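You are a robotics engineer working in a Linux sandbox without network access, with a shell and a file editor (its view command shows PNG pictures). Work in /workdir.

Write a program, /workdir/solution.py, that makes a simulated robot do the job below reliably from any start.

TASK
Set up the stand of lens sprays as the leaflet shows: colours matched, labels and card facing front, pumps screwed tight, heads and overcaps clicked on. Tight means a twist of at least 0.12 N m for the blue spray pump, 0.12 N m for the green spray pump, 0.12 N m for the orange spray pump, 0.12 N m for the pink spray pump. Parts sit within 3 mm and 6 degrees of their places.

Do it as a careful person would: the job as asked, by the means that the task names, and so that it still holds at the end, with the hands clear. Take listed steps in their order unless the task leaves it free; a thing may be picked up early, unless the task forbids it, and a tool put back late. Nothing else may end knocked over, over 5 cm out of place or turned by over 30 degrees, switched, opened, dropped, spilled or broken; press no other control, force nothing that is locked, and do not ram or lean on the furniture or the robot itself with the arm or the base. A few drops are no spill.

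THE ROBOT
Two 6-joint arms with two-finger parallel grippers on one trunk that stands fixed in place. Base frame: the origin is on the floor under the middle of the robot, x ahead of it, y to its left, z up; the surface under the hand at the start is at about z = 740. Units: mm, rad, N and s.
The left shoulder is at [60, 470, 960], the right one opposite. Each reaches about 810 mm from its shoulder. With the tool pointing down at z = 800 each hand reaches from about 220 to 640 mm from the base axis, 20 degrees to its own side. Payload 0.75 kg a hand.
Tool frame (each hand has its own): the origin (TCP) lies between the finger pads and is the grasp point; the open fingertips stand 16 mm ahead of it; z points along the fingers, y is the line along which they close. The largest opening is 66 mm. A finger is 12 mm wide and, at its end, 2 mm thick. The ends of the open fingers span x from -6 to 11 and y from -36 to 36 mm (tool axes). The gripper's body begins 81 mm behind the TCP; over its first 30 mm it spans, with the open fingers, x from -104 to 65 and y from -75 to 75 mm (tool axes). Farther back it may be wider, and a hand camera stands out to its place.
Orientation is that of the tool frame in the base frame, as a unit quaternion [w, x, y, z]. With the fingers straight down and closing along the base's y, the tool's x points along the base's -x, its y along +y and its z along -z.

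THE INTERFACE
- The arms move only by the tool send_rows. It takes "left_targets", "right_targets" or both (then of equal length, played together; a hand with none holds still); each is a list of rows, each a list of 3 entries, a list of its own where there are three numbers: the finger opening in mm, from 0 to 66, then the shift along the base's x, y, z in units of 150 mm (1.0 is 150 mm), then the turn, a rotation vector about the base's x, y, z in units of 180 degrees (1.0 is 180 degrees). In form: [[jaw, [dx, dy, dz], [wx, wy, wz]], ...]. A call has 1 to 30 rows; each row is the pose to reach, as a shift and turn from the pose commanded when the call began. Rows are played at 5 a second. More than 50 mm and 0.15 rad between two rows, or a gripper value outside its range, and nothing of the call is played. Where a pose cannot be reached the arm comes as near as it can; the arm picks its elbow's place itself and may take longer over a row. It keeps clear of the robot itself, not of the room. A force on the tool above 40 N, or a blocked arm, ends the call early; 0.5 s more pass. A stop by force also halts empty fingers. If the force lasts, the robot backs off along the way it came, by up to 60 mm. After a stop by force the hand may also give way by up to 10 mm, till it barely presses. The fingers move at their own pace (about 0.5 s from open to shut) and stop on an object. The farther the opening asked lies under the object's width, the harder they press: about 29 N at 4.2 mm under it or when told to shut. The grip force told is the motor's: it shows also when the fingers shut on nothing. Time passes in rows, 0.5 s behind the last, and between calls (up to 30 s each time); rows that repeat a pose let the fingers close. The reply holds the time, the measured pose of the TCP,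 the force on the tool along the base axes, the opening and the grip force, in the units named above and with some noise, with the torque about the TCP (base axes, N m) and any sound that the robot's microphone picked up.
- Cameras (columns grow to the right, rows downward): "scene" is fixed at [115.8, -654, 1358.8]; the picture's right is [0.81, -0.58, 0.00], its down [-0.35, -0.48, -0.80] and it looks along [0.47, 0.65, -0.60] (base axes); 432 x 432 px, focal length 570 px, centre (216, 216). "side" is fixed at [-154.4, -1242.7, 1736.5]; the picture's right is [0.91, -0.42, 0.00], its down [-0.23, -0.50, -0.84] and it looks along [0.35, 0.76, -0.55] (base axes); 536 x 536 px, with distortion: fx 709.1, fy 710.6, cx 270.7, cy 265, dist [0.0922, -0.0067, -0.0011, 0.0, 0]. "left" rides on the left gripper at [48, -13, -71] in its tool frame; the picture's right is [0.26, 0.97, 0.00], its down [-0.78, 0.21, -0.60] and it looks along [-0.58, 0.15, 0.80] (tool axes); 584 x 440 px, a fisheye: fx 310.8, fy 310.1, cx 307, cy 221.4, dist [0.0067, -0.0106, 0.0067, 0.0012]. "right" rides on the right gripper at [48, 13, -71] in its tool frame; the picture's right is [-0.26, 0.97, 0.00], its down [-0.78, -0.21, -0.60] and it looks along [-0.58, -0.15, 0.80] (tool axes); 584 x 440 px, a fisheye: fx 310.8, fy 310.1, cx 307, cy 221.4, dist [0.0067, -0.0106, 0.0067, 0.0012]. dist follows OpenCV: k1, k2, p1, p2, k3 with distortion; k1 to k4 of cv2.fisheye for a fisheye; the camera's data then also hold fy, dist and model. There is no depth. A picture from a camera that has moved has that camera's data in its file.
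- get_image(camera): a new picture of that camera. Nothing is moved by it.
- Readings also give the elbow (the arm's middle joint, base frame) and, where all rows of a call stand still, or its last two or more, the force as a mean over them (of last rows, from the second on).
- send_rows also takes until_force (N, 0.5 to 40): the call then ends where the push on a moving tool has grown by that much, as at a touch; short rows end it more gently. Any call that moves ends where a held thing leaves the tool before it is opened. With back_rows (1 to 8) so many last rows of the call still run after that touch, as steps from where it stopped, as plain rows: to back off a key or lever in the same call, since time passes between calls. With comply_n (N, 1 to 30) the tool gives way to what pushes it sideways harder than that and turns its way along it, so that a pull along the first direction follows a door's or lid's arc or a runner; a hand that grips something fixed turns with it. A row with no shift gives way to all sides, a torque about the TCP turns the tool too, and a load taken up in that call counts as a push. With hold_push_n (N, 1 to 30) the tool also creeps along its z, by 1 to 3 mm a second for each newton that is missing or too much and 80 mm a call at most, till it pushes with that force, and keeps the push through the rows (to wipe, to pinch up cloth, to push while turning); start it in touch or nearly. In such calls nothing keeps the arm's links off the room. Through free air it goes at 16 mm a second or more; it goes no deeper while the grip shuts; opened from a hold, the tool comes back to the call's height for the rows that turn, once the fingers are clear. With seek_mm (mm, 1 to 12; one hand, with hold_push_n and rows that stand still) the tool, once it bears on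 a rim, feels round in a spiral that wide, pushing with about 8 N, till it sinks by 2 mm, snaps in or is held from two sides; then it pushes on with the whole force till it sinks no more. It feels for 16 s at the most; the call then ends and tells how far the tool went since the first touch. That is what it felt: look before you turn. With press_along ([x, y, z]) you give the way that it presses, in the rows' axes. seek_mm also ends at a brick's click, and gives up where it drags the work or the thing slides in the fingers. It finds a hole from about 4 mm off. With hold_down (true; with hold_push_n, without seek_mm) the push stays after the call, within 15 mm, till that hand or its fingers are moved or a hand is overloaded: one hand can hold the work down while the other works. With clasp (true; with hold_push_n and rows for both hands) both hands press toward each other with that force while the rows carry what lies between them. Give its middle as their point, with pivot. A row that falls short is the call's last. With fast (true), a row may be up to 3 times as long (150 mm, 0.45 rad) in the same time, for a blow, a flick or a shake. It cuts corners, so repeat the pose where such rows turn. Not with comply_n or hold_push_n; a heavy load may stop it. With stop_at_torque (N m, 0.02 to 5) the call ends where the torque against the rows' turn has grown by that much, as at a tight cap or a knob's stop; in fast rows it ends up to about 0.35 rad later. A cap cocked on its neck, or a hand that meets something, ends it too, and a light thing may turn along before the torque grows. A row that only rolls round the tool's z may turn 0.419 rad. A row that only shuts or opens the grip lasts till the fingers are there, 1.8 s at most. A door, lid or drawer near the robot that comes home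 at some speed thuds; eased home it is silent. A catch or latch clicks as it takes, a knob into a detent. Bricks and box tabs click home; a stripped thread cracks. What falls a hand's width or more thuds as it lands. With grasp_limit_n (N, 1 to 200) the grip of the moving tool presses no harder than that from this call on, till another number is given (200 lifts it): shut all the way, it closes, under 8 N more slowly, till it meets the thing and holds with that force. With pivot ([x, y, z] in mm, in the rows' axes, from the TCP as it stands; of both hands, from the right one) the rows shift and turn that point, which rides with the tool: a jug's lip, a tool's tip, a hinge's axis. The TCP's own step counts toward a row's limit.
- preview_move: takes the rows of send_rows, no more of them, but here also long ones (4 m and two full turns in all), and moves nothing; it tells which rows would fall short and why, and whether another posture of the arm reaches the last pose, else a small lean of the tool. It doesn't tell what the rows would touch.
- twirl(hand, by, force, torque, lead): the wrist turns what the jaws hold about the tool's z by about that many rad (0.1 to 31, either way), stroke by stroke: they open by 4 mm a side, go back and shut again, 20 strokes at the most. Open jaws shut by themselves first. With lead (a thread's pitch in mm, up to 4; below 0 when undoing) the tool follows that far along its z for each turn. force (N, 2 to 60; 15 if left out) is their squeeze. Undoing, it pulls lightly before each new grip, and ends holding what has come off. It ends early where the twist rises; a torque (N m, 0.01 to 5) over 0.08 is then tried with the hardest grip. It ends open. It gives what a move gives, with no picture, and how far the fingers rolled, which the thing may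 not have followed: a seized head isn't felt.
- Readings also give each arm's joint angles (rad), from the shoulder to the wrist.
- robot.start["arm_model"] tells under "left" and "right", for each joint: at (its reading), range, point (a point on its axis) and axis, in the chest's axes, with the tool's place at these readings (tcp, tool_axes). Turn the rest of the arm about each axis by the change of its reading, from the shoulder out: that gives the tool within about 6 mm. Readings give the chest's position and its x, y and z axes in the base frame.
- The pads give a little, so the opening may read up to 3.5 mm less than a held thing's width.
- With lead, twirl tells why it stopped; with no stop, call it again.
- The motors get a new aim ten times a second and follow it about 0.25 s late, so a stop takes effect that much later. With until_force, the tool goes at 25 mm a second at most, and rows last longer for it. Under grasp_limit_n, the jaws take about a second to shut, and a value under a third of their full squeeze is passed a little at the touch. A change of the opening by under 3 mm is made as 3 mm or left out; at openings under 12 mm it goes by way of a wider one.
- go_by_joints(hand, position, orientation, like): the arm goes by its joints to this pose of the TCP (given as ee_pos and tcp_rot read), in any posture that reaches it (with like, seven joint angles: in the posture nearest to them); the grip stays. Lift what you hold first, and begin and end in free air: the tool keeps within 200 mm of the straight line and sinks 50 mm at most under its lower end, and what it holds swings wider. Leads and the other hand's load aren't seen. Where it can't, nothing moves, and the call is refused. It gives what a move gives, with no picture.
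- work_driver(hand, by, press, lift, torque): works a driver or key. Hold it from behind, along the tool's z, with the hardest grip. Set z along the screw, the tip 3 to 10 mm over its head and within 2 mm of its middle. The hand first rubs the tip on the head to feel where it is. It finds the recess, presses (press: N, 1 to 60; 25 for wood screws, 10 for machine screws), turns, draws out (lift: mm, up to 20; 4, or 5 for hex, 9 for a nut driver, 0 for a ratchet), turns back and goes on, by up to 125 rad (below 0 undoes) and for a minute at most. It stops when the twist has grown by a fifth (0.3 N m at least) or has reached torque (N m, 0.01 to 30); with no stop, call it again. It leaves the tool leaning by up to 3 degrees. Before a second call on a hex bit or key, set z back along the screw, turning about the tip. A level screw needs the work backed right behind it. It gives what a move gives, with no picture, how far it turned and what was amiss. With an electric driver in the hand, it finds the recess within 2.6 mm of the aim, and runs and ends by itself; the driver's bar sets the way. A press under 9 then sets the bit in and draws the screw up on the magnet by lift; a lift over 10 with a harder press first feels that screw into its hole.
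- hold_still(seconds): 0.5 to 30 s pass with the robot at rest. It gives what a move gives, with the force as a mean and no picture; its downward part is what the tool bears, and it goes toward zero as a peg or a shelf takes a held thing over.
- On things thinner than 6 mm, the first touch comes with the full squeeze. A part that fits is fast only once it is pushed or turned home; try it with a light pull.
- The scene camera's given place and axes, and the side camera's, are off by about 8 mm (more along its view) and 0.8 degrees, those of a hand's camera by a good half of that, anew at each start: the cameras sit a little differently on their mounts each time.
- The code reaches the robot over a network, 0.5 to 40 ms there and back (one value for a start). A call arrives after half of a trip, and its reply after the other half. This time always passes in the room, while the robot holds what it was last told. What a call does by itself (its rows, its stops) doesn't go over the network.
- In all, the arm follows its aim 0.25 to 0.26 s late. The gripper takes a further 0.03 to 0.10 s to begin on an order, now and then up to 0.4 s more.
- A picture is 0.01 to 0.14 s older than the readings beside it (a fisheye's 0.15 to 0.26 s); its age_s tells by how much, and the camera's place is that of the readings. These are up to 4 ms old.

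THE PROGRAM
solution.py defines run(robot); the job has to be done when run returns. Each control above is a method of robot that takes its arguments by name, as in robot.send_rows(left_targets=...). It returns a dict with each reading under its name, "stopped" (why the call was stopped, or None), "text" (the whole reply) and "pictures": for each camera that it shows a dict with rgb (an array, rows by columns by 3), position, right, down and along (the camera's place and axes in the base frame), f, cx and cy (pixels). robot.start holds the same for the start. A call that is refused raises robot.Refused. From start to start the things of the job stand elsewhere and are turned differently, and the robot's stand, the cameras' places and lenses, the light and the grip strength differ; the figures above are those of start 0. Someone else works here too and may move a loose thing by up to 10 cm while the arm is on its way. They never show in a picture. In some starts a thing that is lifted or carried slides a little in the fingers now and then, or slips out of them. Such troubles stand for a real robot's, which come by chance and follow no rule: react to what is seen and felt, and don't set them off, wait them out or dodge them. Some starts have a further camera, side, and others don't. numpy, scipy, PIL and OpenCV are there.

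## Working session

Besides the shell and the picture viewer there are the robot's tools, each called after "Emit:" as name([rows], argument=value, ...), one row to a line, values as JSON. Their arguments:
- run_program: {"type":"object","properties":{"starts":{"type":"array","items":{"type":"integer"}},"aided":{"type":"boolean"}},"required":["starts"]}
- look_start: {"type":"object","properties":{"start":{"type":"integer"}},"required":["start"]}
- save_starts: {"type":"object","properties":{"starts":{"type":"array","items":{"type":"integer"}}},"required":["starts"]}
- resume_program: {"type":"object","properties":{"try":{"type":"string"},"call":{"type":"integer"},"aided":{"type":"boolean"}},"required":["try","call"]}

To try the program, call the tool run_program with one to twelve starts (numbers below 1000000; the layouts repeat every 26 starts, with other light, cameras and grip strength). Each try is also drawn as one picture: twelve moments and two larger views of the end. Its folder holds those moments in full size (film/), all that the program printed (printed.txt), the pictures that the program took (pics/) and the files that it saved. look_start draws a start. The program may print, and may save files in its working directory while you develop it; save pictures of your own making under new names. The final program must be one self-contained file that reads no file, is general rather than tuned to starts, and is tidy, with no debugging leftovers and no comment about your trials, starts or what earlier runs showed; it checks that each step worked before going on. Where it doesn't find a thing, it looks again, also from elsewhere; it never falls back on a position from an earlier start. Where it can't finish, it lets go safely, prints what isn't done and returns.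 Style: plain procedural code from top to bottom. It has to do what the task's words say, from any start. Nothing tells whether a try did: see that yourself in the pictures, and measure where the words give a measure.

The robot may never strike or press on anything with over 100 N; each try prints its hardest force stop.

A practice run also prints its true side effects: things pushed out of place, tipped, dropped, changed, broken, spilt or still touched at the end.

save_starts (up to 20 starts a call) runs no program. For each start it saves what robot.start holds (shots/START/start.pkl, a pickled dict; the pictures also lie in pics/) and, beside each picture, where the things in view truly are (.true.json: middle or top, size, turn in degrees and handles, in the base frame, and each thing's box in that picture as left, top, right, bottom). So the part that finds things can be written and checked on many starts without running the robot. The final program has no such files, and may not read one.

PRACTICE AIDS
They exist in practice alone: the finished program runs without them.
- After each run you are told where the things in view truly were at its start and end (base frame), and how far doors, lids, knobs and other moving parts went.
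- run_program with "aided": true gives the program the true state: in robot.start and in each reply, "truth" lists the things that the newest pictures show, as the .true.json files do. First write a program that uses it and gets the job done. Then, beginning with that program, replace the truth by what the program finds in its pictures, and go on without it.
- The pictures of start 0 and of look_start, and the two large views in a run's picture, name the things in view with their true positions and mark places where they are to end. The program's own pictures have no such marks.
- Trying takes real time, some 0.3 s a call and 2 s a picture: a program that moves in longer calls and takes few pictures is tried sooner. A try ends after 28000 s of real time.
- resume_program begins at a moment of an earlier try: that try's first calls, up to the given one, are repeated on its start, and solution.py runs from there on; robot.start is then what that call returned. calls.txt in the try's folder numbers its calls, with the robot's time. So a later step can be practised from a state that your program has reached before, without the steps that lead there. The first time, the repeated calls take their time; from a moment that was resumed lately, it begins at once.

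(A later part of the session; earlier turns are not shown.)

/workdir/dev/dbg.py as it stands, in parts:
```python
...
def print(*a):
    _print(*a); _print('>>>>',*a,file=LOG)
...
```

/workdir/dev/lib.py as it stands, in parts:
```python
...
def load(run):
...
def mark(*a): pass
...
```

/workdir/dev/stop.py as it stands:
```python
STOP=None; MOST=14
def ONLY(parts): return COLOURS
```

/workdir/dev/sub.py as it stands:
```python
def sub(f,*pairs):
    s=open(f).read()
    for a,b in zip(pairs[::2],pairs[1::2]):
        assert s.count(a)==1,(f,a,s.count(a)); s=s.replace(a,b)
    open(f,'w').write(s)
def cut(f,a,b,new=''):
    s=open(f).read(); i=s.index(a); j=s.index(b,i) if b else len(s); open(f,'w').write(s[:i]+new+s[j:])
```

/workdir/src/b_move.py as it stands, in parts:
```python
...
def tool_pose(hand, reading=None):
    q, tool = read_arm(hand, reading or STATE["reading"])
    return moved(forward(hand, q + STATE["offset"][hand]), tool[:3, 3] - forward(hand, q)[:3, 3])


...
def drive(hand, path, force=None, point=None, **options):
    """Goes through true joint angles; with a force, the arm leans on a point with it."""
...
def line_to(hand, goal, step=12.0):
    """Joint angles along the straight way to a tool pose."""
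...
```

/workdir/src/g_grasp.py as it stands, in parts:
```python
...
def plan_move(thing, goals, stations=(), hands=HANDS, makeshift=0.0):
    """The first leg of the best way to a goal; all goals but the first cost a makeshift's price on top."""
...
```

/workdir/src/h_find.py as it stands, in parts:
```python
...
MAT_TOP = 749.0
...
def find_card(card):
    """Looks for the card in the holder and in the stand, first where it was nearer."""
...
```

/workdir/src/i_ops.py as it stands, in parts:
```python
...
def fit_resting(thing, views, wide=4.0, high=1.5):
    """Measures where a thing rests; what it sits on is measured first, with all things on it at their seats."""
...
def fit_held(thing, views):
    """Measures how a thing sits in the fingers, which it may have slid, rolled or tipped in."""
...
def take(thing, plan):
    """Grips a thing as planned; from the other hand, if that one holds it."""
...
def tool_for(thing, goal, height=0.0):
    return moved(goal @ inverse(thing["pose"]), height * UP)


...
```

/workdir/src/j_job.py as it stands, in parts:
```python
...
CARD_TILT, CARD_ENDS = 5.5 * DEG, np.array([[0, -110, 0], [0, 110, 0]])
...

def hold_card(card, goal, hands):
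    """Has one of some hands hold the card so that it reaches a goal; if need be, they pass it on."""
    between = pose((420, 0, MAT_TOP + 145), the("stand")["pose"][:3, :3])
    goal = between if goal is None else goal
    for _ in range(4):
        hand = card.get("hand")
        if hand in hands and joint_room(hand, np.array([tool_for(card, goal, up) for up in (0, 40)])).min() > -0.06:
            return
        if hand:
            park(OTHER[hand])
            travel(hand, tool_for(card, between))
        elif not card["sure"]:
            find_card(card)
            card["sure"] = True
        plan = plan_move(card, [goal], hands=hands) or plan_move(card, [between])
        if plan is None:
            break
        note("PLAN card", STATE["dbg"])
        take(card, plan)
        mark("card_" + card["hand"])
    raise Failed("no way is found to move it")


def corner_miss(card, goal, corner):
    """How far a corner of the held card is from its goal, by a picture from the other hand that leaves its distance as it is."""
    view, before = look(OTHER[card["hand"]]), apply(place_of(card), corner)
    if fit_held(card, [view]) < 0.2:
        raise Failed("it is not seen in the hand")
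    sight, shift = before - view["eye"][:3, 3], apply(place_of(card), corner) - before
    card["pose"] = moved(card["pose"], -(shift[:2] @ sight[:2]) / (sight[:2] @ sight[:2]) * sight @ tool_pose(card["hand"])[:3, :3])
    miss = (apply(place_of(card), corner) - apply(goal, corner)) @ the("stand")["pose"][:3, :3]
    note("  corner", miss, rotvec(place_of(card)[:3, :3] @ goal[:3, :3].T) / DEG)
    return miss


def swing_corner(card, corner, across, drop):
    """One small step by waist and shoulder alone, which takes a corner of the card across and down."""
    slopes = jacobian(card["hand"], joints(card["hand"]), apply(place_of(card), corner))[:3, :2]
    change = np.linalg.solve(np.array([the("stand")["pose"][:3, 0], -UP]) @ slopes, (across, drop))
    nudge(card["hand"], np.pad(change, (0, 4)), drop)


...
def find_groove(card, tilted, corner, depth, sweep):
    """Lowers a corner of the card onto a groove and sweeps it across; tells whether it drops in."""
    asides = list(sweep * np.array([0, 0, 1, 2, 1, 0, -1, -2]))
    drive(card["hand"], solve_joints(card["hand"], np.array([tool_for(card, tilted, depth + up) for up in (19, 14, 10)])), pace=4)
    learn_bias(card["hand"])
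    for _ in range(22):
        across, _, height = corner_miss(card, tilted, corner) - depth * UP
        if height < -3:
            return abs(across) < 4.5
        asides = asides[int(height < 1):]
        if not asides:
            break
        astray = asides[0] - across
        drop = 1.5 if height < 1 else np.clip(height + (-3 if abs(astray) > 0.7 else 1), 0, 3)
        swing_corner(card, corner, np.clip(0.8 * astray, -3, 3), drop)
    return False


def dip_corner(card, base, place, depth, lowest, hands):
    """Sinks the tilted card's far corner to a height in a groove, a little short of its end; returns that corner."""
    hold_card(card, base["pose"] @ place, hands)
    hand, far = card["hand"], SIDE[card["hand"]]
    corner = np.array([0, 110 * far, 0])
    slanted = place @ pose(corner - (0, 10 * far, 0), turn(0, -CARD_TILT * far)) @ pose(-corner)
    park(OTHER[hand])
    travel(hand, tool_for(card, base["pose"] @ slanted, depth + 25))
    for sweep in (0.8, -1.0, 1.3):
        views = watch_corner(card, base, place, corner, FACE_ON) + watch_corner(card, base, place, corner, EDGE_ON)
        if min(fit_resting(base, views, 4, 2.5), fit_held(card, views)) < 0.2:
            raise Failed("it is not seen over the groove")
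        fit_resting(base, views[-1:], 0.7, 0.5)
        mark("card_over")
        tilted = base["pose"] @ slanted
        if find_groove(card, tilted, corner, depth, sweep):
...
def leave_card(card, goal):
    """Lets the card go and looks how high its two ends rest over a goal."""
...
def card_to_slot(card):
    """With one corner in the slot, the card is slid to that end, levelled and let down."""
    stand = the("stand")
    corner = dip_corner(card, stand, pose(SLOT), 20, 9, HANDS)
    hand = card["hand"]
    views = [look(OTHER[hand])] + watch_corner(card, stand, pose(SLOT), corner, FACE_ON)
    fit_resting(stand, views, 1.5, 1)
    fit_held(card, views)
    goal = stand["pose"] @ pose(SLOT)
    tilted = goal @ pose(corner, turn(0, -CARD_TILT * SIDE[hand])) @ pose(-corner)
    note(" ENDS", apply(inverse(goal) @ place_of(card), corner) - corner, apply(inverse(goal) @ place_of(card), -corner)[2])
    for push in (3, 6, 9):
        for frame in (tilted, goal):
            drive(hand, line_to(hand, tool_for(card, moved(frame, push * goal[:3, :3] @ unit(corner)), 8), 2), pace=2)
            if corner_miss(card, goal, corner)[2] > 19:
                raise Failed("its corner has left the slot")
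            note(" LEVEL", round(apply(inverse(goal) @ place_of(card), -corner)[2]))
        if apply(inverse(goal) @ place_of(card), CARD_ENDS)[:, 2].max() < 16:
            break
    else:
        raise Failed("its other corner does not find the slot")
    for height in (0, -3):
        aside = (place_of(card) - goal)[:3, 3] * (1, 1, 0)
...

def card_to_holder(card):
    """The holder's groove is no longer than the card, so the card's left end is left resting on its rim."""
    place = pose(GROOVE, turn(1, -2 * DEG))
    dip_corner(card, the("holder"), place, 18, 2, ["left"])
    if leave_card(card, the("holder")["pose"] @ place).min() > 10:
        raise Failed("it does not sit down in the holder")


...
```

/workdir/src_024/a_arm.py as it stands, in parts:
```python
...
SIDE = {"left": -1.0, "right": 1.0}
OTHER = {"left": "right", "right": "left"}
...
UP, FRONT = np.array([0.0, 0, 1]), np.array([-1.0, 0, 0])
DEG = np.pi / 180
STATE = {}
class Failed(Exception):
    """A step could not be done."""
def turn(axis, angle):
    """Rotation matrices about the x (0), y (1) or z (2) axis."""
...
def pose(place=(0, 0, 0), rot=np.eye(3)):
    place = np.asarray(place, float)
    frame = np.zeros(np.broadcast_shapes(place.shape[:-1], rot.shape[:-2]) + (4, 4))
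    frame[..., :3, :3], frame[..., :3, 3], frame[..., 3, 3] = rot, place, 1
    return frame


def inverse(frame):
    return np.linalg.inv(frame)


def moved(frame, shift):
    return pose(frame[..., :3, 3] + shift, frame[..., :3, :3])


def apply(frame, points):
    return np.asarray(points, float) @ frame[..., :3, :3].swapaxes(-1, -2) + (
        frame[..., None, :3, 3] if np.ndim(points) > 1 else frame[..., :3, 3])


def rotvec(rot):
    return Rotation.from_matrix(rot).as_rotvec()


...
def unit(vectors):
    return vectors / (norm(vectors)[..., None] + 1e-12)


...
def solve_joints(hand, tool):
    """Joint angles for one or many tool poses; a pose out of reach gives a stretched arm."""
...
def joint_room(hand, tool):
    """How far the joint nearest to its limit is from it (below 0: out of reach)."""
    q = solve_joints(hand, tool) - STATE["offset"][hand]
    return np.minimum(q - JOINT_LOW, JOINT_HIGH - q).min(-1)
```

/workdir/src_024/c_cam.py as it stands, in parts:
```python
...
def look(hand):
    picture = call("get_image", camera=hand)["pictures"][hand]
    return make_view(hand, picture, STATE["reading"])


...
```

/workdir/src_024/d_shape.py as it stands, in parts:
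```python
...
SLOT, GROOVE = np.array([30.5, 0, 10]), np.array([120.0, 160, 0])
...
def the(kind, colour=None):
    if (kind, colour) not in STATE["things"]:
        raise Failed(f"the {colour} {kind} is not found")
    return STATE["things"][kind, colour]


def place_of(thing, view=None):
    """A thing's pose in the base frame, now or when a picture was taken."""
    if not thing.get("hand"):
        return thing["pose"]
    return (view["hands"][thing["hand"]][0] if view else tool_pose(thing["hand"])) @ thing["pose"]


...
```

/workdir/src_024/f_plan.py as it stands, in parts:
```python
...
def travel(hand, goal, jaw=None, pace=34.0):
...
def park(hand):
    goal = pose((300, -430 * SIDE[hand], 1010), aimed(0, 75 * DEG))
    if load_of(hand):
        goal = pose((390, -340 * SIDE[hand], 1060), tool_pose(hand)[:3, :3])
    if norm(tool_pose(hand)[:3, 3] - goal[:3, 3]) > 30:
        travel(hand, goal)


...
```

```bash
cd /workdir/src && python3 - <<'EOF'
exec(open('/workdir/dev/sub.py').read())
cut('j_job.py','def hold_card(','def swing_corner(','''def hold_card(card, goal, hands):
    """Has one of some hands hold the card so that it reaches a goal; if need be, they pass it on."""
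    between = pose((420, 0, MAT_TOP + 145), the("stand")["pose"][:3, :3])
    goal = between if goal is None else goal
    for takes in range(5):
        hand = card.get("hand")
        if hand in hands:
            tools = np.array([tool_for(card, goal, up) for up in (0, 40)])
            stretched = solve_joints(hand, tools)[:, 2].min() < 0.6 and OTHER[hand] in hands and takes < 2
            if joint_room(hand, tools).min() > -0.06 and not stretched:
                return
        if hand:
            park(OTHER[hand])
            travel(hand, tool_for(card, between), pace=20)
        elif not card["sure"]:
            find_card(card)
            card["sure"] = True
        plan = plan_move(card, [goal] if hand else [goal, between], hands=hands, makeshift=4) or plan_move(card, [between])
        if plan is None:
            break
        note("PLAN card", STATE["dbg"])
        take(card, plan)
        mark("card_" + card["hand"])
    raise Failed("no way is found to move it")


def corner_miss(card, goal, corner, in_groove=False):
    """How far a corner of the held card is from its goal, by a picture from the other hand.

    The picture hardly tells the distance: that stays as it was, or is given by the groove that the corner is in.
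    """
    view, before, axes = look(OTHER[card["hand"]]), apply(place_of(card), corner), the("stand")["pose"][:3, :3]
    if fit_held(card, [view]) < 0.2:
        raise Failed("it is not seen in the hand")
    sight = before - view["eye"][:3, 3]
    known, way = (apply(goal, corner), axes[:, 0]) if in_groove and abs(unit(sight) @ axes[:, 0]) > 0.4 else (before, sight * (1, 1, 0))
    shift = (known - apply(place_of(card), corner)) @ way / (sight @ way) * sight
    card["pose"] = moved(card["pose"], shift @ tool_pose(card["hand"])[:3, :3])
    miss = (apply(place_of(card), corner) - apply(goal, corner)) @ axes
    note("  corner", miss, rotvec(place_of(card)[:3, :3] @ goal[:3, :3].T) / DEG)
    return miss


''')
sub('j_job.py','for up in (19, 14, 10)','for up in (21, 17, 13)',
'if corner_miss(card, goal, corner)[2] > 19','if corner_miss(card, goal, corner, True)[2] > 19',
'''        corner_miss(card, goal, corner)
        note(" DOWNC"''','''        corner_miss(card, goal, corner, True)
        note(" DOWNC"''',
'''slanted, depth + 25))''','''slanted, depth + 25), pace=20)''')
EOF
cd ..; cat > /tmp/t.py <<'EOF'
exec(open('/workdir/dev/lib.py').read())
import copy
def note(*a): pass
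for run,a,b in (('025_start74',99,106),('025_start69',40,44)):
    V,_=load(run); T=STATE['things']=copy.deepcopy(V[a-1]['things']); c=T['card',None]; goal=T['stand',None]['pose']@pose(SLOT); corner=np.array([0,-110,0])
    for i in range(a,b+1):
        v=V[i-1]; look=lambda h:v; tool_pose=lambda h,r=None:v['hands'][h][0]; opening=lambda h:v['hands'][h][1]
        m=corner_miss(c,goal,corner,True); t=[x for x in v['truth'] if 'card' in x['name']][0]
        print(i,m,(apply(place_of(c),85*UP)-t['centre']).round(1),apply(inverse(goal)@place_of(c),CARD_ENDS)[:,2])
EOF
python3 /tmp/t.py
```

```text
99 [0.   3.97 5.82] [ 0.9 -0.9  2.4] [ 5.82 30.83]
100 [0.   3.02 6.18] [ 0.5 -1.3  3. ] [ 6.18 20.79]
101 [ 0.    1.59 -1.15] [ 0.7 -1.8  2. ] [-1.15 22.8 ]
102 [0.   1.12 0.3 ] [-0.1 -2.6  3.6] [ 0.3  18.23]
103 [-0.   -6.62  6.28] [-4.7 -3.8 10. ] [ 6.28 22.97]
104 [ 0.   -7.1   5.41] [-4.7 -3.9 10. ] [ 5.41 11.27]
105 [-0.   -7.98  5.42] [-4.3 -3.6  9.3] [5.42 5.79]
106 [-0.   -8.13  5.32] [-4.7 -3.7  9.2] [5.32 5.71]
40 [-0.   13.73 11.77] [2.4 1.7 1.8] [11.77 33.98]
41 [-0.   -0.39  2.29] [1.9 1.6 3.4] [ 2.29 26.81]
42 [ 0.   -0.82  2.74] [3.3 1.5 3.3] [ 2.74 19.63]
43 [ 0.   -5.26  3.66] [0.3 1.6 4.5] [ 3.66 19.16]
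44 [ 0.   -6.23  3.85] [-0.3  1.   4.8] [ 3.85 11.12]
```

```bash
cd /workdir/src && python3 - <<'EOF'
exec(open('/workdir/dev/sub.py').read())
cut('j_job.py','def corner_miss(','def swing_corner(','''def fit_corner(card, corner, view, slot=None):
    """Measures the held card in a picture; a corner's distance stays as it was, or is given by the slot that it is in."""
    known = apply(place_of(card), corner)
    sight = unit(known - view["eye"][:3, 3])
    if fit_held(card, [view]) < 0.2:
        raise Failed("it is not seen in the hand")
    way = sight * (1, 1, 0)
    if slot is not None and abs(sight @ slot[:3, 0]) > 0.4:
        known, way = apply(slot, corner), slot[:3, 0]
    shift = (known - apply(place_of(card), corner)) @ way / (sight @ way) * sight
    card["pose"] = moved(card["pose"], shift @ tool_pose(card["hand"])[:3, :3])


def corner_miss(card, goal, corner):
    """Looks how far a corner of the held card is from its goal, along the stand's axes."""
    fit_corner(card, corner, look(OTHER[card["hand"]]))
    miss = (apply(place_of(card), corner) - apply(goal, corner)) @ the("stand")["pose"][:3, :3]
    note("  corner", miss, rotvec(place_of(card)[:3, :3] @ goal[:3, :3].T) / DEG)
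    return miss


def heights_in_slot(card, corner):
    """Looks where the slot is, and how high over its floor are the corner that is in it and the other one."""
    view, stand = look(OTHER[card["hand"]]), the("stand")
    fit_resting(stand, [view], 2.5, 0.5)
    slot = stand["pose"] @ pose(SLOT)
    fit_corner(card, corner, view, slot)
    heights = apply(inverse(slot) @ place_of(card), [corner, -corner])[:, 2]
    note(" LEVEL", (apply(inverse(slot) @ place_of(card), corner) - corner).round(), round(heights[1]))
    if heights[0] > 19:
        raise Failed("its corner has left the slot")
    return slot, heights


''')
cut('j_job.py','''    goal = stand["pose"] @ pose(SLOT)
    tilted =''','def card_to_holder','''    slot, heights = stand["pose"] @ pose(SLOT), [8]
    note(" ENDS", apply(inverse(slot) @ place_of(card), corner) - corner, apply(inverse(slot) @ place_of(card), -corner)[2])
    for push in (3, 5, 7, 9):
        for tilt in (CARD_TILT, 0):
            place = pose(corner + push * unit(corner), turn(0, -tilt * SIDE[hand])) @ pose(-corner)
            drive(hand, line_to(hand, tool_for(card, slot @ place, np.clip(heights[0], 3, 8)), 2), pace=2)
            slot, heights = heights_in_slot(card, corner)
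        if heights[1] < 16:
            break
    else:
        raise Failed("its other corner does not find the slot")
    for height in (0, -3):
        aside = (place_of(card) - slot)[:3, 3] * (1, 1, 0)
        drive(hand, line_to(hand, tool_for(card, moved(slot, aside), height), 2), pace=2)
        slot, heights = heights_in_slot(card, corner)
        if heights.max() < 4:
            break
    if leave_card(card, slot).max() > 5:
        raise Failed("it does not sit down in the slot")


''')
EOF
cd ..; cat > /tmp/t.py <<'EOF'
exec(open('/workdir/dev/lib.py').read())
import copy
def note(*a): pass
for run,a,b in (('025_start74',99,106),('025_start69',41,45),('025_start65',38,40),('025_start68',41,43)):
    V,_=load(run); T=STATE['things']=copy.deepcopy(V[a-1]['things']); c=T['card',None]; corner=np.array([0,-110,0])
    for i in range(a,b+1):
        v=V[i-1]; look=lambda h:v; tool_pose=lambda h,r=None:v['hands'][h][0]; opening=lambda h:v['hands'][h][1]
        slot,h=heights_in_slot(c,corner); t=[x for x in v['truth'] if 'card' in x['name']][0]
        print(i,slot[:3,3],(apply(place_of(c),85*UP)-t['centre']).round(1),h)
EOF
python3 /tmp/t.py; ./mk.sh dev/stop.py dev/j.py && python3 dev/names.py
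```

```text
99 [506.64  20.51 762.89] [ 0.7 -1.   2.7] [ 5.87 30.88]
100 [506.63  20.53 762.9 ] [ 0.3 -1.4  3.2] [ 6.22 20.83]
101 [506.62  20.41 762.92] [ 0.5 -1.9  2.3] [-1.11 22.87]
102 [506.62  20.46 762.92] [-0.4 -2.7  3.9] [ 0.33 18.27]
103 [508.02  15.35 763.01] [-3.7 -3.5  8.7] [ 4.62 21.35]
104 [512.81  14.96 762.91] [-0.2 -2.1  4.2] [-0.62  5.18]
105 [512.93  14.9  762.82] [ 0.1 -2.   3.6] [-0.4  -0.07]
106 [513.03  14.78 762.76] [-0.2 -2.1  3.3] [-0.63 -0.35]
41 [508.37  72.9  759.63] [3.  2.1 2. ] [ 1.77 26.09]
42 [508.4   73.06 759.53] [4.3 1.8 2. ] [ 2.3  19.16]
43 [512.25  69.82 759.97] [ 4.1  3.2 -0.5] [-0.88 14.53]
44 [512.22  69.04 759.75] [ 3.7  2.5 -0.7] [-0.9   6.01]
45 [512.31  69.07 759.64] [3.  2.5 0.4] [-0.24 -0.24]
38 [505.67  69.46 766.08] [ 2.5 -1.2  5.1] [10.22 30.61]
39 [505.69  69.59 765.98] [ 2.5 -1.3  4.3] [ 9.42 30.  ]
40 [507.62  68.26 765.45] [ 2.4 -2.7  6.5] [10.79 32.11]
41 [506.07  74.55 761.59] [ 4.8 10.9 -3.6] [13.28 28.78]
42 [506.    74.5  761.66] [ 5.6 11.  -4. ] [ 6.57 20.58]
43 [506.1   74.39 761.69] [ 5.7 11.1 -4.9] [ 5.67 19.56]
unused {'total'} in colour_match
UNDEFINED ['SAVED'] in restore
unused {'parts'} in ONLY
unused globals ['aided_world', 'run', 'time']
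```

Emit:
run_program(starts=[67,91,94,95,100,102,84,92,79,81,85,89], aided=true)

```text
start 67: the program ran to its end; ended at 3181 s after 2528 calls; force stops 3, the hardest at 40 N; side effects: none; picture: runs/026_start67/film.png
truly, at the start (base frame, mm): blue atomiser bottle middle [468.0, 144.0, 786.0], turned -173.0 degrees; green atomiser bottle middle [489.0, -92.0, 786.0], turned -110.0 degrees; orange atomiser bottle middle [387.0, -52.0, 786.0], turned -94.0 degrees; pink atomiser bottle middle [481.0, -20.0, 786.0], turned 65.0 degrees; header card middle [690.0, 80.0, 835.0], turned -90.0 degrees; blue spray pump middle [688.0, -215.0, 795.0], turned -90.0 degrees; blue spray head middle [542.0, -353.0, 756.0], turned 20.0 degrees; blue overcap middle [469.0, -270.0, 760.0], turned -161.0 degrees; green spray pump middle [688.0, -335.0, 795.0], turned -90.0 degrees; green spray head middle [587.0, -347.0, 756.0], turned 170.0 degrees; green overcap middle [407.0, -271.0, 760.0], turned -55.0 degrees; orange spray pump middle [688.0, -155.0, 795.0], turned -90.0 degrees; orange spray head middle [543.0, -270.0, 756.0], turned -90.0 degrees; orange overcap middle [483.0, -335.0, 762.0], turned -90.0 degrees; pink spray pump middle [688.0, -275.0, 795.0], turned -90.0 degrees; pink spray head middle [584.0, -263.0, 756.0], turned -4.0 degrees
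truly, at the end (base frame, mm): blue atomiser bottle middle [566.0, 10.0, 796.0], turned -89.0 degrees; green atomiser bottle middle [566.0, -50.0, 796.0], turned -90.0 degrees; orange atomiser bottle middle [566.0, -111.0, 796.0], turned -89.0 degrees; pink atomiser bottle middle [567.0, -171.0, 796.0], turned -89.0 degrees; header card middle [615.0, -55.0, 817.0], turned -90.0 degrees; blue spray pump middle [566.0, 10.0, 811.0], turned -76.0 degrees; blue spray head middle [566.0, 10.0, 851.0], turned -93.0 degrees; blue overcap middle [566.0, 10.0, 850.0], turned 134.0 degrees; green spray pump middle [566.0, -50.0, 811.0], turned 16.0 degrees; green spray head middle [566.0, -50.0, 851.0], turned -87.0 degrees; green overcap middle [566.0, -50.0, 850.0], turned -67.0 degrees; orange spray pump middle [566.0, -111.0, 811.0], turned -135.0 degrees; orange spray head middle [565.0, -111.0, 851.0], turned -93.0 degrees; orange overcap middle [565.0, -111.0, 850.0], turned 21.0 degrees; pink spray pump middle [567.0, -171.0, 811.0], turned -90.0 degrees; pink spray head middle [567.0, -171.0, 851.0], turned -89.0 degrees
card: the left arm was stopped: stopped in row 3 (left hand): the force on the tool passed its limit at 40 N (the readings are from after the stop); the commanded pose is now the measured one
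card: the left arm was stopped: stopped in row 2 (left hand): the force on the tool passed its limit at 40 N (the readings are from after the stop); the commanded pose is now the measured one
card: the left arm was stopped: stopped in row 2 (left hand): the force on the tool passed its limit at 40 N (the readings are from after the stop); the commanded pose is now the measured one
card: its corner does not sink into the groove
while freeing the hands: the right arm was stopped: out of reach
Not done: card

start 91: the program ran to its end; ended at 2696 s after 2072 calls; force stops 0; side effects: none; picture: runs/026_start91/film.png
truly, at the start (base frame, mm): blue atomiser bottle middle [299.0, 286.0, 786.0], turned -143.0 degrees; green atomiser bottle middle [392.0, 344.0, 786.0], turned 158.0 degrees; orange atomiser bottle middle [436.0, 279.0, 786.0], turned -8.0 degrees; pink atomiser bottle middle [390.0, 109.0, 786.0], turned 9.0 degrees; header card middle [590.0, 230.0, 835.0], turned -90.0 degrees; blue spray pump middle [588.0, -65.0, 795.0], turned -90.0 degrees; blue spray head middle [443.0, -185.0, 756.0], turned -90.0 degrees; blue overcap middle [374.0, -103.0, 760.0], turned 51.0 degrees; green spray pump middle [588.0, -185.0, 795.0], turned -90.0 degrees; green spray head middle [503.0, -185.0, 756.0], turned -90.0 degrees; green overcap middle [323.0, -120.0, 762.0], turned -90.0 degrees; orange spray pump middle [588.0, -5.0, 795.0], turned -90.0 degrees; orange spray head middle [443.0, -120.0, 756.0], turned -90.0 degrees; orange overcap middle [371.0, -199.0, 760.0], turned 80.0 degrees; pink spray pump middle [588.0, -125.0, 795.0], turned -90.0 degrees; pink spray head middle [503.0, -120.0, 756.0], turned -90.0 degrees
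truly, at the end (base frame, mm): blue atomiser bottle middle [465.0, 155.0, 796.0], turned -90.0 degrees; green atomiser bottle middle [464.0, 95.0, 796.0], turned -91.0 degrees; orange atomiser bottle middle [464.0, 35.0, 796.0], turned -90.0 degrees; pink atomiser bottle middle [462.0, -25.0, 796.0], turned -91.0 degrees; header card middle [509.0, 64.0, 844.0], turned -91.0 degrees; blue spray pump middle [465.0, 155.0, 811.0], turned -61.0 degrees; blue spray head middle [465.0, 155.0, 851.0], turned -89.0 degrees; blue overcap middle [465.0, 155.0, 850.0], turned 168.0 degrees; green spray pump middle [464.0, 95.0, 811.0], turned -15.0 degrees; green spray head middle [464.0, 95.0, 851.0], turned -92.0 degrees; green overcap middle [464.0, 95.0, 850.0], turned -69.0 degrees; orange spray pump middle [464.0, 35.0, 811.0], turned -106.0 degrees; orange spray head middle [464.0, 35.0, 851.0], turned -88.0 degrees; orange overcap middle [464.0, 35.0, 850.0], turned -172.0 degrees; pink spray pump middle [462.0, -25.0, 811.0], turned -91.0 degrees; pink spray head middle [462.0, -25.0, 851.0], turned -90.0 degrees
green head: the green head is no longer where it was
The stand is set up.

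start 94: the program ran to its end; ended at 2672 s after 2125 calls; force stops 0; side effects: none; picture: runs/026_start94/film.png
truly, at the start (base frame, mm): blue atomiser bottle middle [428.0, 356.0, 786.0], turned -96.0 degrees; green atomiser bottle middle [308.0, 226.0, 786.0], turned 118.0 degrees; orange atomiser bottle middle [433.0, 291.0, 786.0], turned -28.0 degrees; pink atomiser bottle middle [390.0, 103.0, 786.0], turned -54.0 degrees; header card middle [590.0, 230.0, 835.0], turned -90.0 degrees; blue spray pump middle [588.0, -65.0, 795.0], turned -90.0 degrees; blue spray head middle [426.0, -177.0, 756.0], turned 147.0 degrees; blue overcap middle [387.0, -105.0, 760.0], turned 158.0 degrees; green spray pump middle [588.0, -185.0, 795.0], turned -90.0 degrees; green spray head middle [487.0, -177.0, 756.0], turned 144.0 degrees; green overcap middle [306.0, -121.0, 760.0], turned -106.0 degrees; orange spray pump middle [588.0, -5.0, 795.0], turned -90.0 degrees; orange spray head middle [443.0, -120.0, 756.0], turned -90.0 degrees; orange overcap middle [383.0, -185.0, 762.0], turned -90.0 degrees; pink spray pump middle [588.0, -125.0, 795.0], turned -90.0 degrees; pink spray head middle [503.0, -120.0, 756.0], turned -90.0 degrees
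truly, at the end (base frame, mm): blue atomiser bottle middle [467.0, 158.0, 796.0], turned -90.0 degrees; green atomiser bottle middle [466.0, 98.0, 796.0], turned -90.0 degrees; orange atomiser bottle middle [465.0, 38.0, 796.0], turned -90.0 degrees; pink atomiser bottle middle [465.0, -22.0, 796.0], turned -90.0 degrees; header card middle [512.0, 68.0, 844.0], turned -91.0 degrees; blue spray pump middle [467.0, 158.0, 811.0], turned -44.0 degrees; blue spray head middle [467.0, 158.0, 851.0], turned -91.0 degrees; blue overcap middle [467.0, 158.0, 850.0], turned 172.0 degrees; green spray pump middle [466.0, 98.0, 811.0], turned -1.0 degrees; green spray head middle [466.0, 98.0, 851.0], turned -84.0 degrees; green overcap middle [466.0, 98.0, 850.0], turned -173.0 degrees; orange spray pump middle [465.0, 38.0, 811.0], turned -59.0 degrees; orange spray head middle [465.0, 38.0, 851.0], turned -90.0 degrees; orange overcap middle [465.0, 38.0, 850.0], turned 135.0 degrees; pink spray pump middle [465.0, -22.0, 811.0], turned -65.0 degrees; pink spray head middle [465.0, -22.0, 851.0], turned -93.0 degrees
The stand is set up.

start 95: the program ran to its end; ended at 3014 s after 2355 calls; force stops 0; side effects: none; picture: runs/026_start95/film.png
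truly, at the start (base frame, mm): blue atomiser bottle middle [298.0, 97.0, 786.0], turned 72.0 degrees; green atomiser bottle middle [299.0, 357.0, 786.0], turned 71.0 degrees; orange atomiser bottle middle [412.0, 310.0, 786.0], turned 25.0 degrees; pink atomiser bottle middle [491.0, 335.0, 786.0], turned -118.0 degrees; header card middle [590.0, 230.0, 835.0], turned -90.0 degrees; blue spray pump middle [588.0, -65.0, 795.0], turned -90.0 degrees; blue spray head middle [435.0, -203.0, 756.0], turned -40.0 degrees; blue overcap middle [383.0, -120.0, 762.0], turned -90.0 degrees; green spray pump middle [588.0, -185.0, 795.0], turned -90.0 degrees; green spray head middle [503.0, -185.0, 756.0], turned -90.0 degrees; green overcap middle [323.0, -120.0, 762.0], turned -90.0 degrees; orange spray pump middle [588.0, -5.0, 795.0], turned -90.0 degrees; orange spray head middle [443.0, -120.0, 756.0], turned -90.0 degrees; orange overcap middle [383.0, -185.0, 762.0], turned -90.0 degrees; pink spray pump middle [588.0, -125.0, 795.0], turned -90.0 degrees; pink spray head middle [489.0, -117.0, 756.0], turned 139.0 degrees
truly, at the end (base frame, mm): blue atomiser bottle middle [467.0, 157.0, 796.0], turned -91.0 degrees; green atomiser bottle middle [466.0, 98.0, 796.0], turned -91.0 degrees; orange atomiser bottle middle [466.0, 38.0, 796.0], turned -91.0 degrees; pink atomiser bottle middle [465.0, -22.0, 796.0], turned -91.0 degrees; header card middle [513.0, 67.0, 844.0], turned -91.0 degrees; blue spray pump middle [467.0, 157.0, 811.0], turned -60.0 degrees; blue spray head middle [467.0, 157.0, 851.0], turned -89.0 degrees; blue overcap middle [467.0, 157.0, 850.0], turned -14.0 degrees; green spray pump middle [466.0, 98.0, 811.0], turned -30.0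 degrees; green spray head middle [466.0, 98.0, 851.0], turned -89.0 degrees; green overcap middle [466.0, 98.0, 850.0], turned -133.0 degrees; orange spray pump middle [466.0, 38.0, 811.0], turned -45.0 degrees; orange spray head middle [466.0, 38.0, 851.0], turned -90.0 degrees; orange overcap middle [466.0, 38.0, 850.0], turned -24.0 degrees; pink spray pump middle [465.0, -22.0, 811.0], turned -29.0 degrees; pink spray head middle [465.0, -22.0, 851.0], turned -92.0 degrees
orange head: the orange pump is not where it was
orange cap: the orange cap is not where it was
The stand is set up.

start 100: the program ran to its end; ended at 3097 s after 2289 calls; force stops 0; side effects: none; picture: runs/026_start100/film.png
truly, at the start (base frame, mm): blue atomiser bottle middle [517.0, 298.0, 786.0], turned -155.0 degrees; green atomiser bottle middle [356.0, 103.0, 786.0], turned -37.0 degrees; orange atomiser bottle middle [675.0, 150.0, 777.0], turned -92.0 degrees; pink atomiser bottle middle [291.0, 74.0, 786.0], turned -39.0 degrees; header card middle [590.0, 180.0, 835.0], turned -90.0 degrees; blue spray pump middle [588.0, -115.0, 795.0], turned -90.0 degrees; blue spray head middle [443.0, -223.0, 756.0], turned 153.0 degrees; blue overcap middle [383.0, -170.0, 762.0], turned -90.0 degrees; green spray pump middle [588.0, -235.0, 795.0], turned -90.0 degrees; green spray head middle [503.0, -235.0, 756.0], turned -90.0 degrees; green overcap middle [323.0, -170.0, 762.0], turned -90.0 degrees; orange spray pump middle [588.0, -55.0, 795.0], turned -90.0 degrees; orange spray head middle [443.0, -170.0, 756.0], turned -90.0 degrees; orange overcap middle [383.0, -235.0, 762.0], turned -90.0 degrees; pink spray pump middle [588.0, -175.0,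 795.0], turned -90.0 degrees; pink spray head middle [503.0, -170.0, 756.0], turned -90.0 degrees
truly, at the end (base frame, mm): blue atomiser bottle middle [467.0, 110.0, 796.0], turned -91.0 degrees; green atomiser bottle middle [466.0, 50.0, 796.0], turned -91.0 degrees; orange atomiser bottle middle [463.0, -10.0, 796.0], turned -92.0 degrees; pink atomiser bottle middle [462.0, -70.0, 796.0], turned -92.0 degrees; header card middle [509.0, 18.0, 844.0], turned -92.0 degrees; blue spray pump middle [467.0, 110.0, 811.0], turned -31.0 degrees; blue spray head middle [467.0, 110.0, 851.0], turned -85.0 degrees; blue overcap middle [467.0, 110.0, 850.0], turned -178.0 degrees; green spray pump middle [466.0, 50.0, 811.0], turned -15.0 degrees; green spray head middle [466.0, 50.0, 852.0], turned -89.0 degrees; green overcap middle [466.0, 50.0, 850.0], turned 178.0 degrees; orange spray pump middle [463.0, -10.0, 811.0], turned -59.0 degrees; orange spray head middle [463.0, -10.0, 851.0], turned -93.0 degrees; orange overcap middle [463.0, -10.0, 850.0], turned 40.0 degrees; pink spray pump middle [462.0, -70.0, 811.0], turned 14.0 degrees; pink spray head middle [462.0, -70.0, 851.0], turned -90.0 degrees
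orange bottle: no way is found to move the orange bottle
orange bottle: the orange bottle is not found
orange bottle: no way is found to move the orange bottle
orange bottle: the orange bottle is not found
orange cap: the orange cap is not where it was
The stand is set up.

start 102: the program ran to its end; ended at 3108 s after 2530 calls; force stops 0; side effects: none; picture: runs/026_start102/film.png
truly, at the start (base frame, mm): blue atomiser bottle middle [354.0, 252.0, 786.0], turned -36.0 degrees; green atomiser bottle middle [491.0, 230.0, 786.0], turned 44.0 degrees; orange atomiser bottle middle [445.0, 306.0, 786.0], turned 35.0 degrees; pink atomiser bottle middle [441.0, 21.0, 786.0], turned -28.0 degrees; header card middle [640.0, 180.0, 835.0], turned -90.0 degrees; blue spray pump middle [638.0, -115.0, 795.0], turned -90.0 degrees; blue spray head middle [493.0, -235.0, 756.0], turned -90.0 degrees; blue overcap middle [450.0, -186.0, 760.0], turned 153.0 degrees; green spray pump middle [638.0, -235.0, 795.0], turned -90.0 degrees; green spray head middle [553.0, -235.0, 756.0], turned -90.0 degrees; green overcap middle [373.0, -170.0, 762.0], turned -90.0 degrees; orange spray pump middle [638.0, -55.0, 795.0], turned -90.0 degrees; orange spray head middle [493.0, -170.0, 756.0], turned -90.0 degrees; orange overcap middle [433.0, -235.0, 762.0], turned -90.0 degrees; pink spray pump middle [638.0, -175.0, 795.0], turned -90.0 degrees; pink spray head middle [553.0, -170.0, 756.0], turned -90.0 degrees
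truly, at the end (base frame, mm): blue atomiser bottle middle [514.0, 106.0, 796.0], turned -91.0 degrees; green atomiser bottle middle [513.0, 46.0, 796.0], turned -91.0 degrees; orange atomiser bottle middle [512.0, -15.0, 796.0], turned -91.0 degrees; pink atomiser bottle middle [512.0, -74.0, 796.0], turned -91.0 degrees; header card middle [560.0, 15.0, 844.0], turned -91.0 degrees; blue spray pump middle [514.0, 106.0, 811.0], turned -46.0 degrees; blue spray head middle [514.0, 106.0, 851.0], turned -93.0 degrees; blue overcap middle [514.0, 106.0, 850.0], turned -105.0 degrees; green spray pump middle [513.0, 46.0, 811.0], turned -48.0 degrees; green spray head middle [545.0, 71.0, 788.0], turned -45.0 degrees; green overcap middle [373.0, -170.0, 762.0], turned -90.0 degrees; orange spray pump middle [512.0, -15.0, 811.0], turned -56.0 degrees; orange spray head middle [512.0, -15.0, 851.0], turned -90.0 degrees; orange overcap middle [512.0, -15.0, 850.0], turned 48.0 degrees; pink spray pump middle [512.0, -74.0, 811.0], turned -61.0 degrees; pink spray head middle [512.0, -74.0, 851.0], turned -91.0 degrees
green head: the green head is not seen in the hand
green head: the green head is not seen in the hand
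green head: the green head is not seen in the hand
green head: the green head is not seen in its place
green head: no way is found to move the green head
green head: no way is found to move the green head
green head: no way is found to move the green head
green head: no way is found to move the green head
Not done: green head, green cap

start 84: the program ran to its end; ended at 3091 s after 2444 calls; force stops 0; side effects: none; picture: runs/026_start84/film.png
truly, at the start (base frame, mm): blue atomiser bottle middle [420.0, -92.0, 786.0], turned -8.0 degrees; green atomiser bottle middle [473.0, -8.0, 786.0], turned -103.0 degrees; orange atomiser bottle middle [606.0, 230.0, 786.0], turned 61.0 degrees; pink atomiser bottle middle [511.0, 246.0, 786.0], turned -59.0 degrees; header card middle [690.0, 130.0, 835.0], turned -90.0 degrees; blue spray pump middle [688.0, -165.0, 795.0], turned -90.0 degrees; blue spray head middle [549.0, -298.0, 756.0], turned 155.0 degrees; blue overcap middle [481.0, -237.0, 760.0], turned -4.0 degrees; green spray pump middle [688.0, -285.0, 795.0], turned -90.0 degrees; green spray head middle [603.0, -285.0, 756.0], turned -90.0 degrees; green overcap middle [435.0, -232.0, 760.0], turned -156.0 degrees; orange spray pump middle [688.0, -105.0, 795.0], turned -90.0 degrees; orange spray head middle [543.0, -220.0, 756.0], turned -90.0 degrees; orange overcap middle [483.0, -285.0, 762.0], turned -90.0 degrees; pink spray pump middle [688.0, -225.0, 795.0], turned -90.0 degrees; pink spray head middle [603.0, -220.0, 756.0], turned -90.0 degrees
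truly, at the end (base frame, mm): blue atomiser bottle middle [562.0, 61.0, 796.0], turned -89.0 degrees; green atomiser bottle middle [563.0, 1.0, 796.0], turned -89.0 degrees; orange atomiser bottle middle [564.0, -59.0, 796.0], turned -90.0 degrees; pink atomiser bottle middle [565.0, -119.0, 796.0], turned -90.0 degrees; header card middle [610.0, -28.0, 844.0], turned -89.0 degrees; blue spray pump middle [562.0, 61.0, 811.0], turned -29.0 degrees; blue spray head middle [562.0, 61.0, 851.0], turned -87.0 degrees; blue overcap middle [562.0, 61.0, 850.0], turned -151.0 degrees; green spray pump middle [563.0, 1.0, 811.0], turned -76.0 degrees; green spray head middle [563.0, 1.0, 851.0], turned -87.0 degrees; green overcap middle [563.0, 1.0, 850.0], turned -159.0 degrees; orange spray pump middle [564.0, -59.0, 811.0], turned -45.0 degrees; orange spray head middle [564.0, -59.0, 851.0], turned -88.0 degrees; orange overcap middle [564.0, -59.0, 850.0], turned 35.0 degrees; pink spray pump middle [565.0, -119.0, 811.0], turned -90.0 degrees; pink spray head middle [565.0, -119.0, 851.0], turned -90.0 degrees
The stand is set up.

start 92: the program ran to its end; ended at 3311 s after 2472 calls; force stops 1, the hardest at 40 N; side effects: none; picture: runs/026_start92/film.png
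truly, at the start (base frame, mm): blue atomiser bottle middle [462.0, 157.0, 786.0], turned 57.0 degrees; green atomiser bottle middle [600.0, 256.0, 786.0], turned 157.0 degrees; orange atomiser bottle middle [551.0, 188.0, 786.0], turned 159.0 degrees; pink atomiser bottle middle [402.0, 26.0, 786.0], turned -95.0 degrees; header card middle [690.0, 130.0, 835.0], turned -90.0 degrees; blue spray pump middle [688.0, -165.0, 795.0], turned -90.0 degrees; blue spray head middle [551.0, -275.0, 756.0], turned -91.0 degrees; blue overcap middle [483.0, -220.0, 762.0], turned -90.0 degrees; green spray pump middle [688.0, -285.0, 795.0], turned -90.0 degrees; green spray head middle [618.0, -265.0, 756.0], turned -144.0 degrees; green overcap middle [423.0, -220.0, 762.0], turned -90.0 degrees; orange spray pump middle [688.0, -105.0, 795.0], turned -90.0 degrees; orange spray head middle [556.0, -209.0, 756.0], turned -135.0 degrees; orange overcap middle [483.0, -285.0, 762.0], turned -90.0 degrees; pink spray pump middle [688.0, -225.0, 795.0], turned -90.0 degrees; pink spray head middle [603.0, -220.0, 756.0], turned -90.0 degrees
truly, at the end (base frame, mm): blue atomiser bottle middle [559.0, 62.0, 796.0], turned -90.0 degrees; green atomiser bottle middle [560.0, 3.0, 796.0], turned -90.0 degrees; orange atomiser bottle middle [559.0, -58.0, 796.0], turned -90.0 degrees; pink atomiser bottle middle [560.0, -118.0, 796.0], turned -90.0 degrees; header card middle [603.0, -28.0, 844.0], turned -90.0 degrees; blue spray pump middle [559.0, 62.0, 811.0], turned -45.0 degrees; blue spray head middle [559.0, 62.0, 851.0], turned -93.0 degrees; blue overcap middle [559.0, 62.0, 850.0], turned -118.0 degrees; green spray pump middle [560.0, 3.0, 811.0], turned -45.0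 degrees; green spray head middle [560.0, 3.0, 851.0], turned -87.0 degrees; green overcap middle [560.0, 3.0, 850.0], turned -133.0 degrees; orange spray pump middle [559.0, -58.0, 811.0], turned -59.0 degrees; orange spray head middle [559.0, -58.0, 851.0], turned -87.0 degrees; orange overcap middle [559.0, -58.0, 850.0], turned -13.0 degrees; pink spray pump middle [560.0, -118.0, 811.0], turned -44.0 degrees; pink spray head middle [560.0, -118.0, 851.0], turned -90.0 degrees
pink cap: the pink cap is not where it was
card: the left arm was stopped: stopped in row 2 (left hand): the force on the tool passed its limit at 40 N (the readings are from after the stop); the commanded pose is now the measured one
card: its corner has left the slot
The stand is set up.

start 79: the program ran to its end; ended at 3065 s after 2307 calls; force stops 0; side effects: none; picture: runs/026_start79/film.png
truly, at the start (base frame, mm): blue atomiser bottle middle [379.0, -32.0, 786.0], turned 36.0 degrees; green atomiser bottle middle [542.0, 234.0, 786.0], turned 116.0 degrees; orange atomiser bottle middle [311.0, 5.0, 786.0], turned -18.0 degrees; pink atomiser bottle middle [642.0, 106.0, 777.0], turned 152.0 degrees; header card middle [590.0, 130.0, 835.0], turned -90.0 degrees; blue spray pump middle [588.0, -165.0, 795.0], turned -90.0 degrees; blue spray head middle [443.0, -285.0, 756.0], turned -90.0 degrees; blue overcap middle [385.0, -235.0, 760.0], turned 149.0 degrees; green spray pump middle [588.0, -285.0, 795.0], turned -90.0 degrees; green spray head middle [486.0, -295.0, 756.0], turned 112.0 degrees; green overcap middle [323.0, -220.0, 762.0], turned -90.0 degrees; orange spray pump middle [588.0, -105.0, 795.0], turned -90.0 degrees; orange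 spray head middle [443.0, -220.0, 756.0], turned -90.0 degrees; orange overcap middle [383.0, -285.0, 762.0], turned -90.0 degrees; pink spray pump middle [588.0, -225.0, 795.0], turned -90.0 degrees; pink spray head middle [503.0, -220.0, 756.0], turned -90.0 degrees
truly, at the end (base frame, mm): blue atomiser bottle middle [465.0, 62.0, 796.0], turned -91.0 degrees; green atomiser bottle middle [463.0, 2.0, 796.0], turned -91.0 degrees; orange atomiser bottle middle [462.0, -57.0, 796.0], turned -92.0 degrees; pink atomiser bottle middle [462.0, -118.0, 796.0], turned -91.0 degrees; header card middle [603.0, 138.0, 805.0], turned -98.0 degrees; blue spray pump middle [465.0, 62.0, 811.0], turned -18.0 degrees; blue spray head middle [465.0, 62.0, 851.0], turned -92.0 degrees; blue overcap middle [465.0, 62.0, 850.0], turned 160.0 degrees; green spray pump middle [463.0, 2.0, 811.0], turned -32.0 degrees; green spray head middle [463.0, 2.0, 851.0], turned -88.0 degrees; green overcap middle [463.0, 2.0, 850.0], turned 17.0 degrees; orange spray pump middle [462.0, -57.0, 811.0], turned -92.0 degrees; orange spray head middle [462.0, -57.0, 852.0], turned -94.0 degrees; orange overcap middle [462.0, -57.0, 850.0], turned -4.0 degrees; pink spray pump middle [462.0, -118.0, 811.0], turned -78.0 degrees; pink spray head middle [462.0, -118.0, 851.0], turned -94.0 degrees
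card: it is not seen in the groove
card: the card is not found
card: the card is not found
card: the card is not found
card: the card is not found
card: the card is not found
card: the card is not found
card: the card is not found
card: the card is not found
card: the card is not found
Not done: card

start 81: the program ran to its end; ended at 3431 s after 2266 calls; force stops 0; side effects: none; picture: runs/026_start81/film.png
truly, at the start (base frame, mm): blue atomiser bottle middle [361.0, 198.0, 786.0], turned 106.0 degrees; green atomiser bottle middle [435.0, 195.0, 786.0], turned -2.0 degrees; orange atomiser bottle middle [290.0, -2.0, 786.0], turned 96.0 degrees; pink atomiser bottle middle [641.0, 158.0, 777.0], turned 77.0 degrees; header card middle [590.0, 130.0, 835.0], turned -90.0 degrees; blue spray pump middle [588.0, -165.0, 795.0], turned -90.0 degrees; blue spray head middle [443.0, -285.0, 756.0], turned -90.0 degrees; blue overcap middle [383.0, -220.0, 762.0], turned -90.0 degrees; green spray pump middle [588.0, -285.0, 795.0], turned -90.0 degrees; green spray head middle [511.0, -272.0, 756.0], turned -154.0 degrees; green overcap middle [339.0, -215.0, 760.0], turned 101.0 degrees; orange spray pump middle [588.0, -105.0, 795.0], turned -90.0 degrees; orange spray head middle [443.0, -220.0, 756.0], turned -90.0 degrees; orange overcap middle [383.0, -285.0, 762.0], turned -90.0 degrees; pink spray pump middle [588.0, -225.0, 795.0], turned -90.0 degrees; pink spray head middle [503.0, -220.0, 756.0], turned -90.0 degrees
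truly, at the end (base frame, mm): blue atomiser bottle middle [478.0, 55.0, 796.0], turned -94.0 degrees; green atomiser bottle middle [474.0, -5.0, 796.0], turned -94.0 degrees; orange atomiser bottle middle [470.0, -65.0, 796.0], turned -93.0 degrees; pink atomiser bottle middle [467.0, -125.0, 796.0], turned -94.0 degrees; header card middle [520.0, -38.0, 844.0], turned -94.0 degrees; blue spray pump middle [478.0, 55.0, 811.0], turned -19.0 degrees; blue spray head middle [478.0, 55.0, 851.0], turned -95.0 degrees; blue overcap middle [478.0, 55.0, 850.0], turned 155.0 degrees; green spray pump middle [474.0, -5.0, 811.0], turned -63.0 degrees; green spray head middle [512.0, -272.0, 756.0], turned -154.0 degrees; green overcap middle [338.0, -216.0, 760.0], turned -169.0 degrees; orange spray pump middle [470.0, -65.0, 811.0], turned -93.0 degrees; orange spray head middle [470.0, -65.0, 851.0], turned -97.0 degrees; orange overcap middle [470.0, -65.0, 850.0], turned -5.0 degrees; pink spray pump middle [467.0, -125.0, 811.0], turned -79.0 degrees; pink spray head middle [467.0, -125.0, 851.0], turned -93.0 degrees
green pump: the green pump is not seen in its place
green pump: the green pump is not found
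green pump: the green pump is not found
green pump: the green pump is not found
green pump: the green pump is not found
green pump: the green pump is not found
green pump: the green pump is not found
green pump: the green pump is not found
Not done: green pump, green head, green cap

start 85: the program ran to its end; ended at 3309 s after 2444 calls; force stops 0; side effects: none; picture: runs/026_start85/film.png
truly, at the start (base frame, mm): blue atomiser bottle middle [389.0, -44.0, 786.0], turned 58.0 degrees; green atomiser bottle middle [707.0, 187.0, 777.0], turned 95.0 degrees; orange atomiser bottle middle [330.0, 87.0, 786.0], turned 115.0 degrees; pink atomiser bottle middle [420.0, 28.0, 786.0], turned 162.0 degrees; header card middle [640.0, 180.0, 835.0], turned -90.0 degrees; blue spray pump middle [638.0, -115.0, 795.0], turned -90.0 degrees; blue spray head middle [493.0, -235.0, 756.0], turned -90.0 degrees; blue overcap middle [433.0, -170.0, 762.0], turned -90.0 degrees; green spray pump middle [638.0, -235.0, 795.0], turned -90.0 degrees; green spray head middle [553.0, -235.0, 756.0], turned -90.0 degrees; green overcap middle [373.0, -170.0, 762.0], turned -90.0 degrees; orange spray pump middle [638.0, -55.0, 795.0], turned -90.0 degrees; orange spray head middle [493.0, -170.0, 756.0], turned -90.0 degrees; orange overcap middle [439.0, -248.0, 760.0], turned -171.0 degrees; pink spray pump middle [638.0, -175.0, 795.0], turned -90.0 degrees; pink spray head middle [553.0, -170.0, 756.0], turned -90.0 degrees
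truly, at the end (base frame, mm): blue atomiser bottle middle [510.0, 111.0, 796.0], turned -89.0 degrees; green atomiser bottle middle [510.0, 51.0, 796.0], turned -89.0 degrees; orange atomiser bottle middle [511.0, -9.0, 796.0], turned -91.0 degrees; pink atomiser bottle middle [511.0, -69.0, 796.0], turned -91.0 degrees; header card middle [557.0, 21.0, 844.0], turned -90.0 degrees; blue spray pump middle [510.0, 111.0, 811.0], turned -43.0 degrees; blue spray head middle [510.0, 111.0, 851.0], turned -96.0 degrees; blue overcap middle [510.0, 111.0, 850.0], turned -32.0 degrees; green spray pump middle [510.0, 51.0, 811.0], turned -44.0 degrees; green spray head middle [510.0, 51.0, 851.0], turned -90.0 degrees; green overcap middle [510.0, 51.0, 850.0], turned -137.0 degrees; orange spray pump middle [511.0, -9.0, 811.0], turned -45.0 degrees; orange spray head middle [511.0, -9.0, 851.0], turned -92.0 degrees; orange overcap middle [511.0, -9.0, 850.0], turned -158.0 degrees; pink spray pump middle [511.0, -69.0, 811.0], turned -87.0 degrees; pink spray head middle [511.0, -69.0, 851.0], turned -91.0 degrees
blue head: the blue head is not seen in the hand
blue head: it does not click on
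blue head: it does not click on
The stand is set up.

start 89: the program ran to its end; ended at 1546 s after 841 calls; force stops 0; side effects: none; picture: runs/026_start89/film.png
truly, at the start (base frame, mm): blue atomiser bottle middle [294.0, 121.0, 786.0], turned -160.0 degrees; green atomiser bottle middle [461.0, 290.0, 786.0], turned -91.0 degrees; orange atomiser bottle middle [388.0, 23.0, 786.0], turned 94.0 degrees; pink atomiser bottle middle [683.0, 174.0, 777.0], turned 164.0 degrees; header card middle [590.0, 230.0, 835.0], turned -90.0 degrees; blue spray pump middle [588.0, -65.0, 795.0], turned -90.0 degrees; blue spray head middle [443.0, -185.0, 756.0], turned -90.0 degrees; blue overcap middle [383.0, -120.0, 762.0], turned -90.0 degrees; green spray pump middle [588.0, -185.0, 795.0], turned -90.0 degrees; green spray head middle [503.0, -185.0, 756.0], turned -90.0 degrees; green overcap middle [323.0, -120.0, 762.0], turned -90.0 degrees; orange spray pump middle [588.0, -5.0, 795.0], turned -90.0 degrees; orange spray head middle [443.0, -120.0, 756.0], turned -90.0 degrees; orange overcap middle [383.0, -185.0, 762.0], turned -90.0 degrees; pink spray pump middle [588.0, -125.0, 795.0], turned -90.0 degrees; pink spray head middle [503.0, -120.0, 756.0], turned -90.0 degrees
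truly, at the end (base frame, mm): blue atomiser bottle middle [459.0, 159.0, 796.0], turned -90.0 degrees; green atomiser bottle middle [459.0, 99.0, 796.0], turned -90.0 degrees; orange atomiser bottle middle [459.0, 39.0, 796.0], turned -90.0 degrees; pink atomiser bottle middle [660.0, 116.0, 760.0], turned 162.0 degrees; header card middle [591.0, 250.0, 844.0], turned -90.0 degrees; blue spray pump middle [587.0, -64.0, 795.0], turned -90.0 degrees; blue spray head middle [443.0, -185.0, 756.0], turned -90.0 degrees; blue overcap middle [383.0, -120.0, 762.0], turned -90.0 degrees; green spray pump middle [588.0, -184.0, 795.0], turned -90.0 degrees; green spray head middle [503.0, -184.0, 756.0], turned -90.0 degrees; green overcap middle [323.0, -120.0, 762.0], turned -90.0 degrees; orange spray pump middle [587.0, -4.0, 795.0], turned -90.0 degrees; orange spray head middle [443.0, -120.0, 756.0], turned -90.0 degrees; orange overcap middle [383.0, -185.0, 762.0], turned -90.0 degrees; pink spray pump middle [588.0, -124.0, 795.0], turned -90.0 degrees; pink spray head middle [503.0, -119.0, 756.0], turned -90.0 degrees
pink bottle: the left arm was stopped: stopped in row 1 (left hand): the held thing left the tool; the commanded pose is now the measured one
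pink bottle: the pink bottle is not found
pink bottle: the pink bottle is not found
pink bottle: no way is found to move the pink bottle
pink bottle: the pink bottle is not found
pink bottle: the pink bottle is not found
pink bottle: the pink bottle is not found
pink bottle: the pink bottle is not found
pink bottle: no way is found to take it from behind the card
pink bottle: the pink bottle is not found
pink bottle: the pink bottle is not found
pink bottle: the pink bottle is not found
pink bottle: the pink bottle is not found
pink bottle: the pink bottle is not found
enough
```

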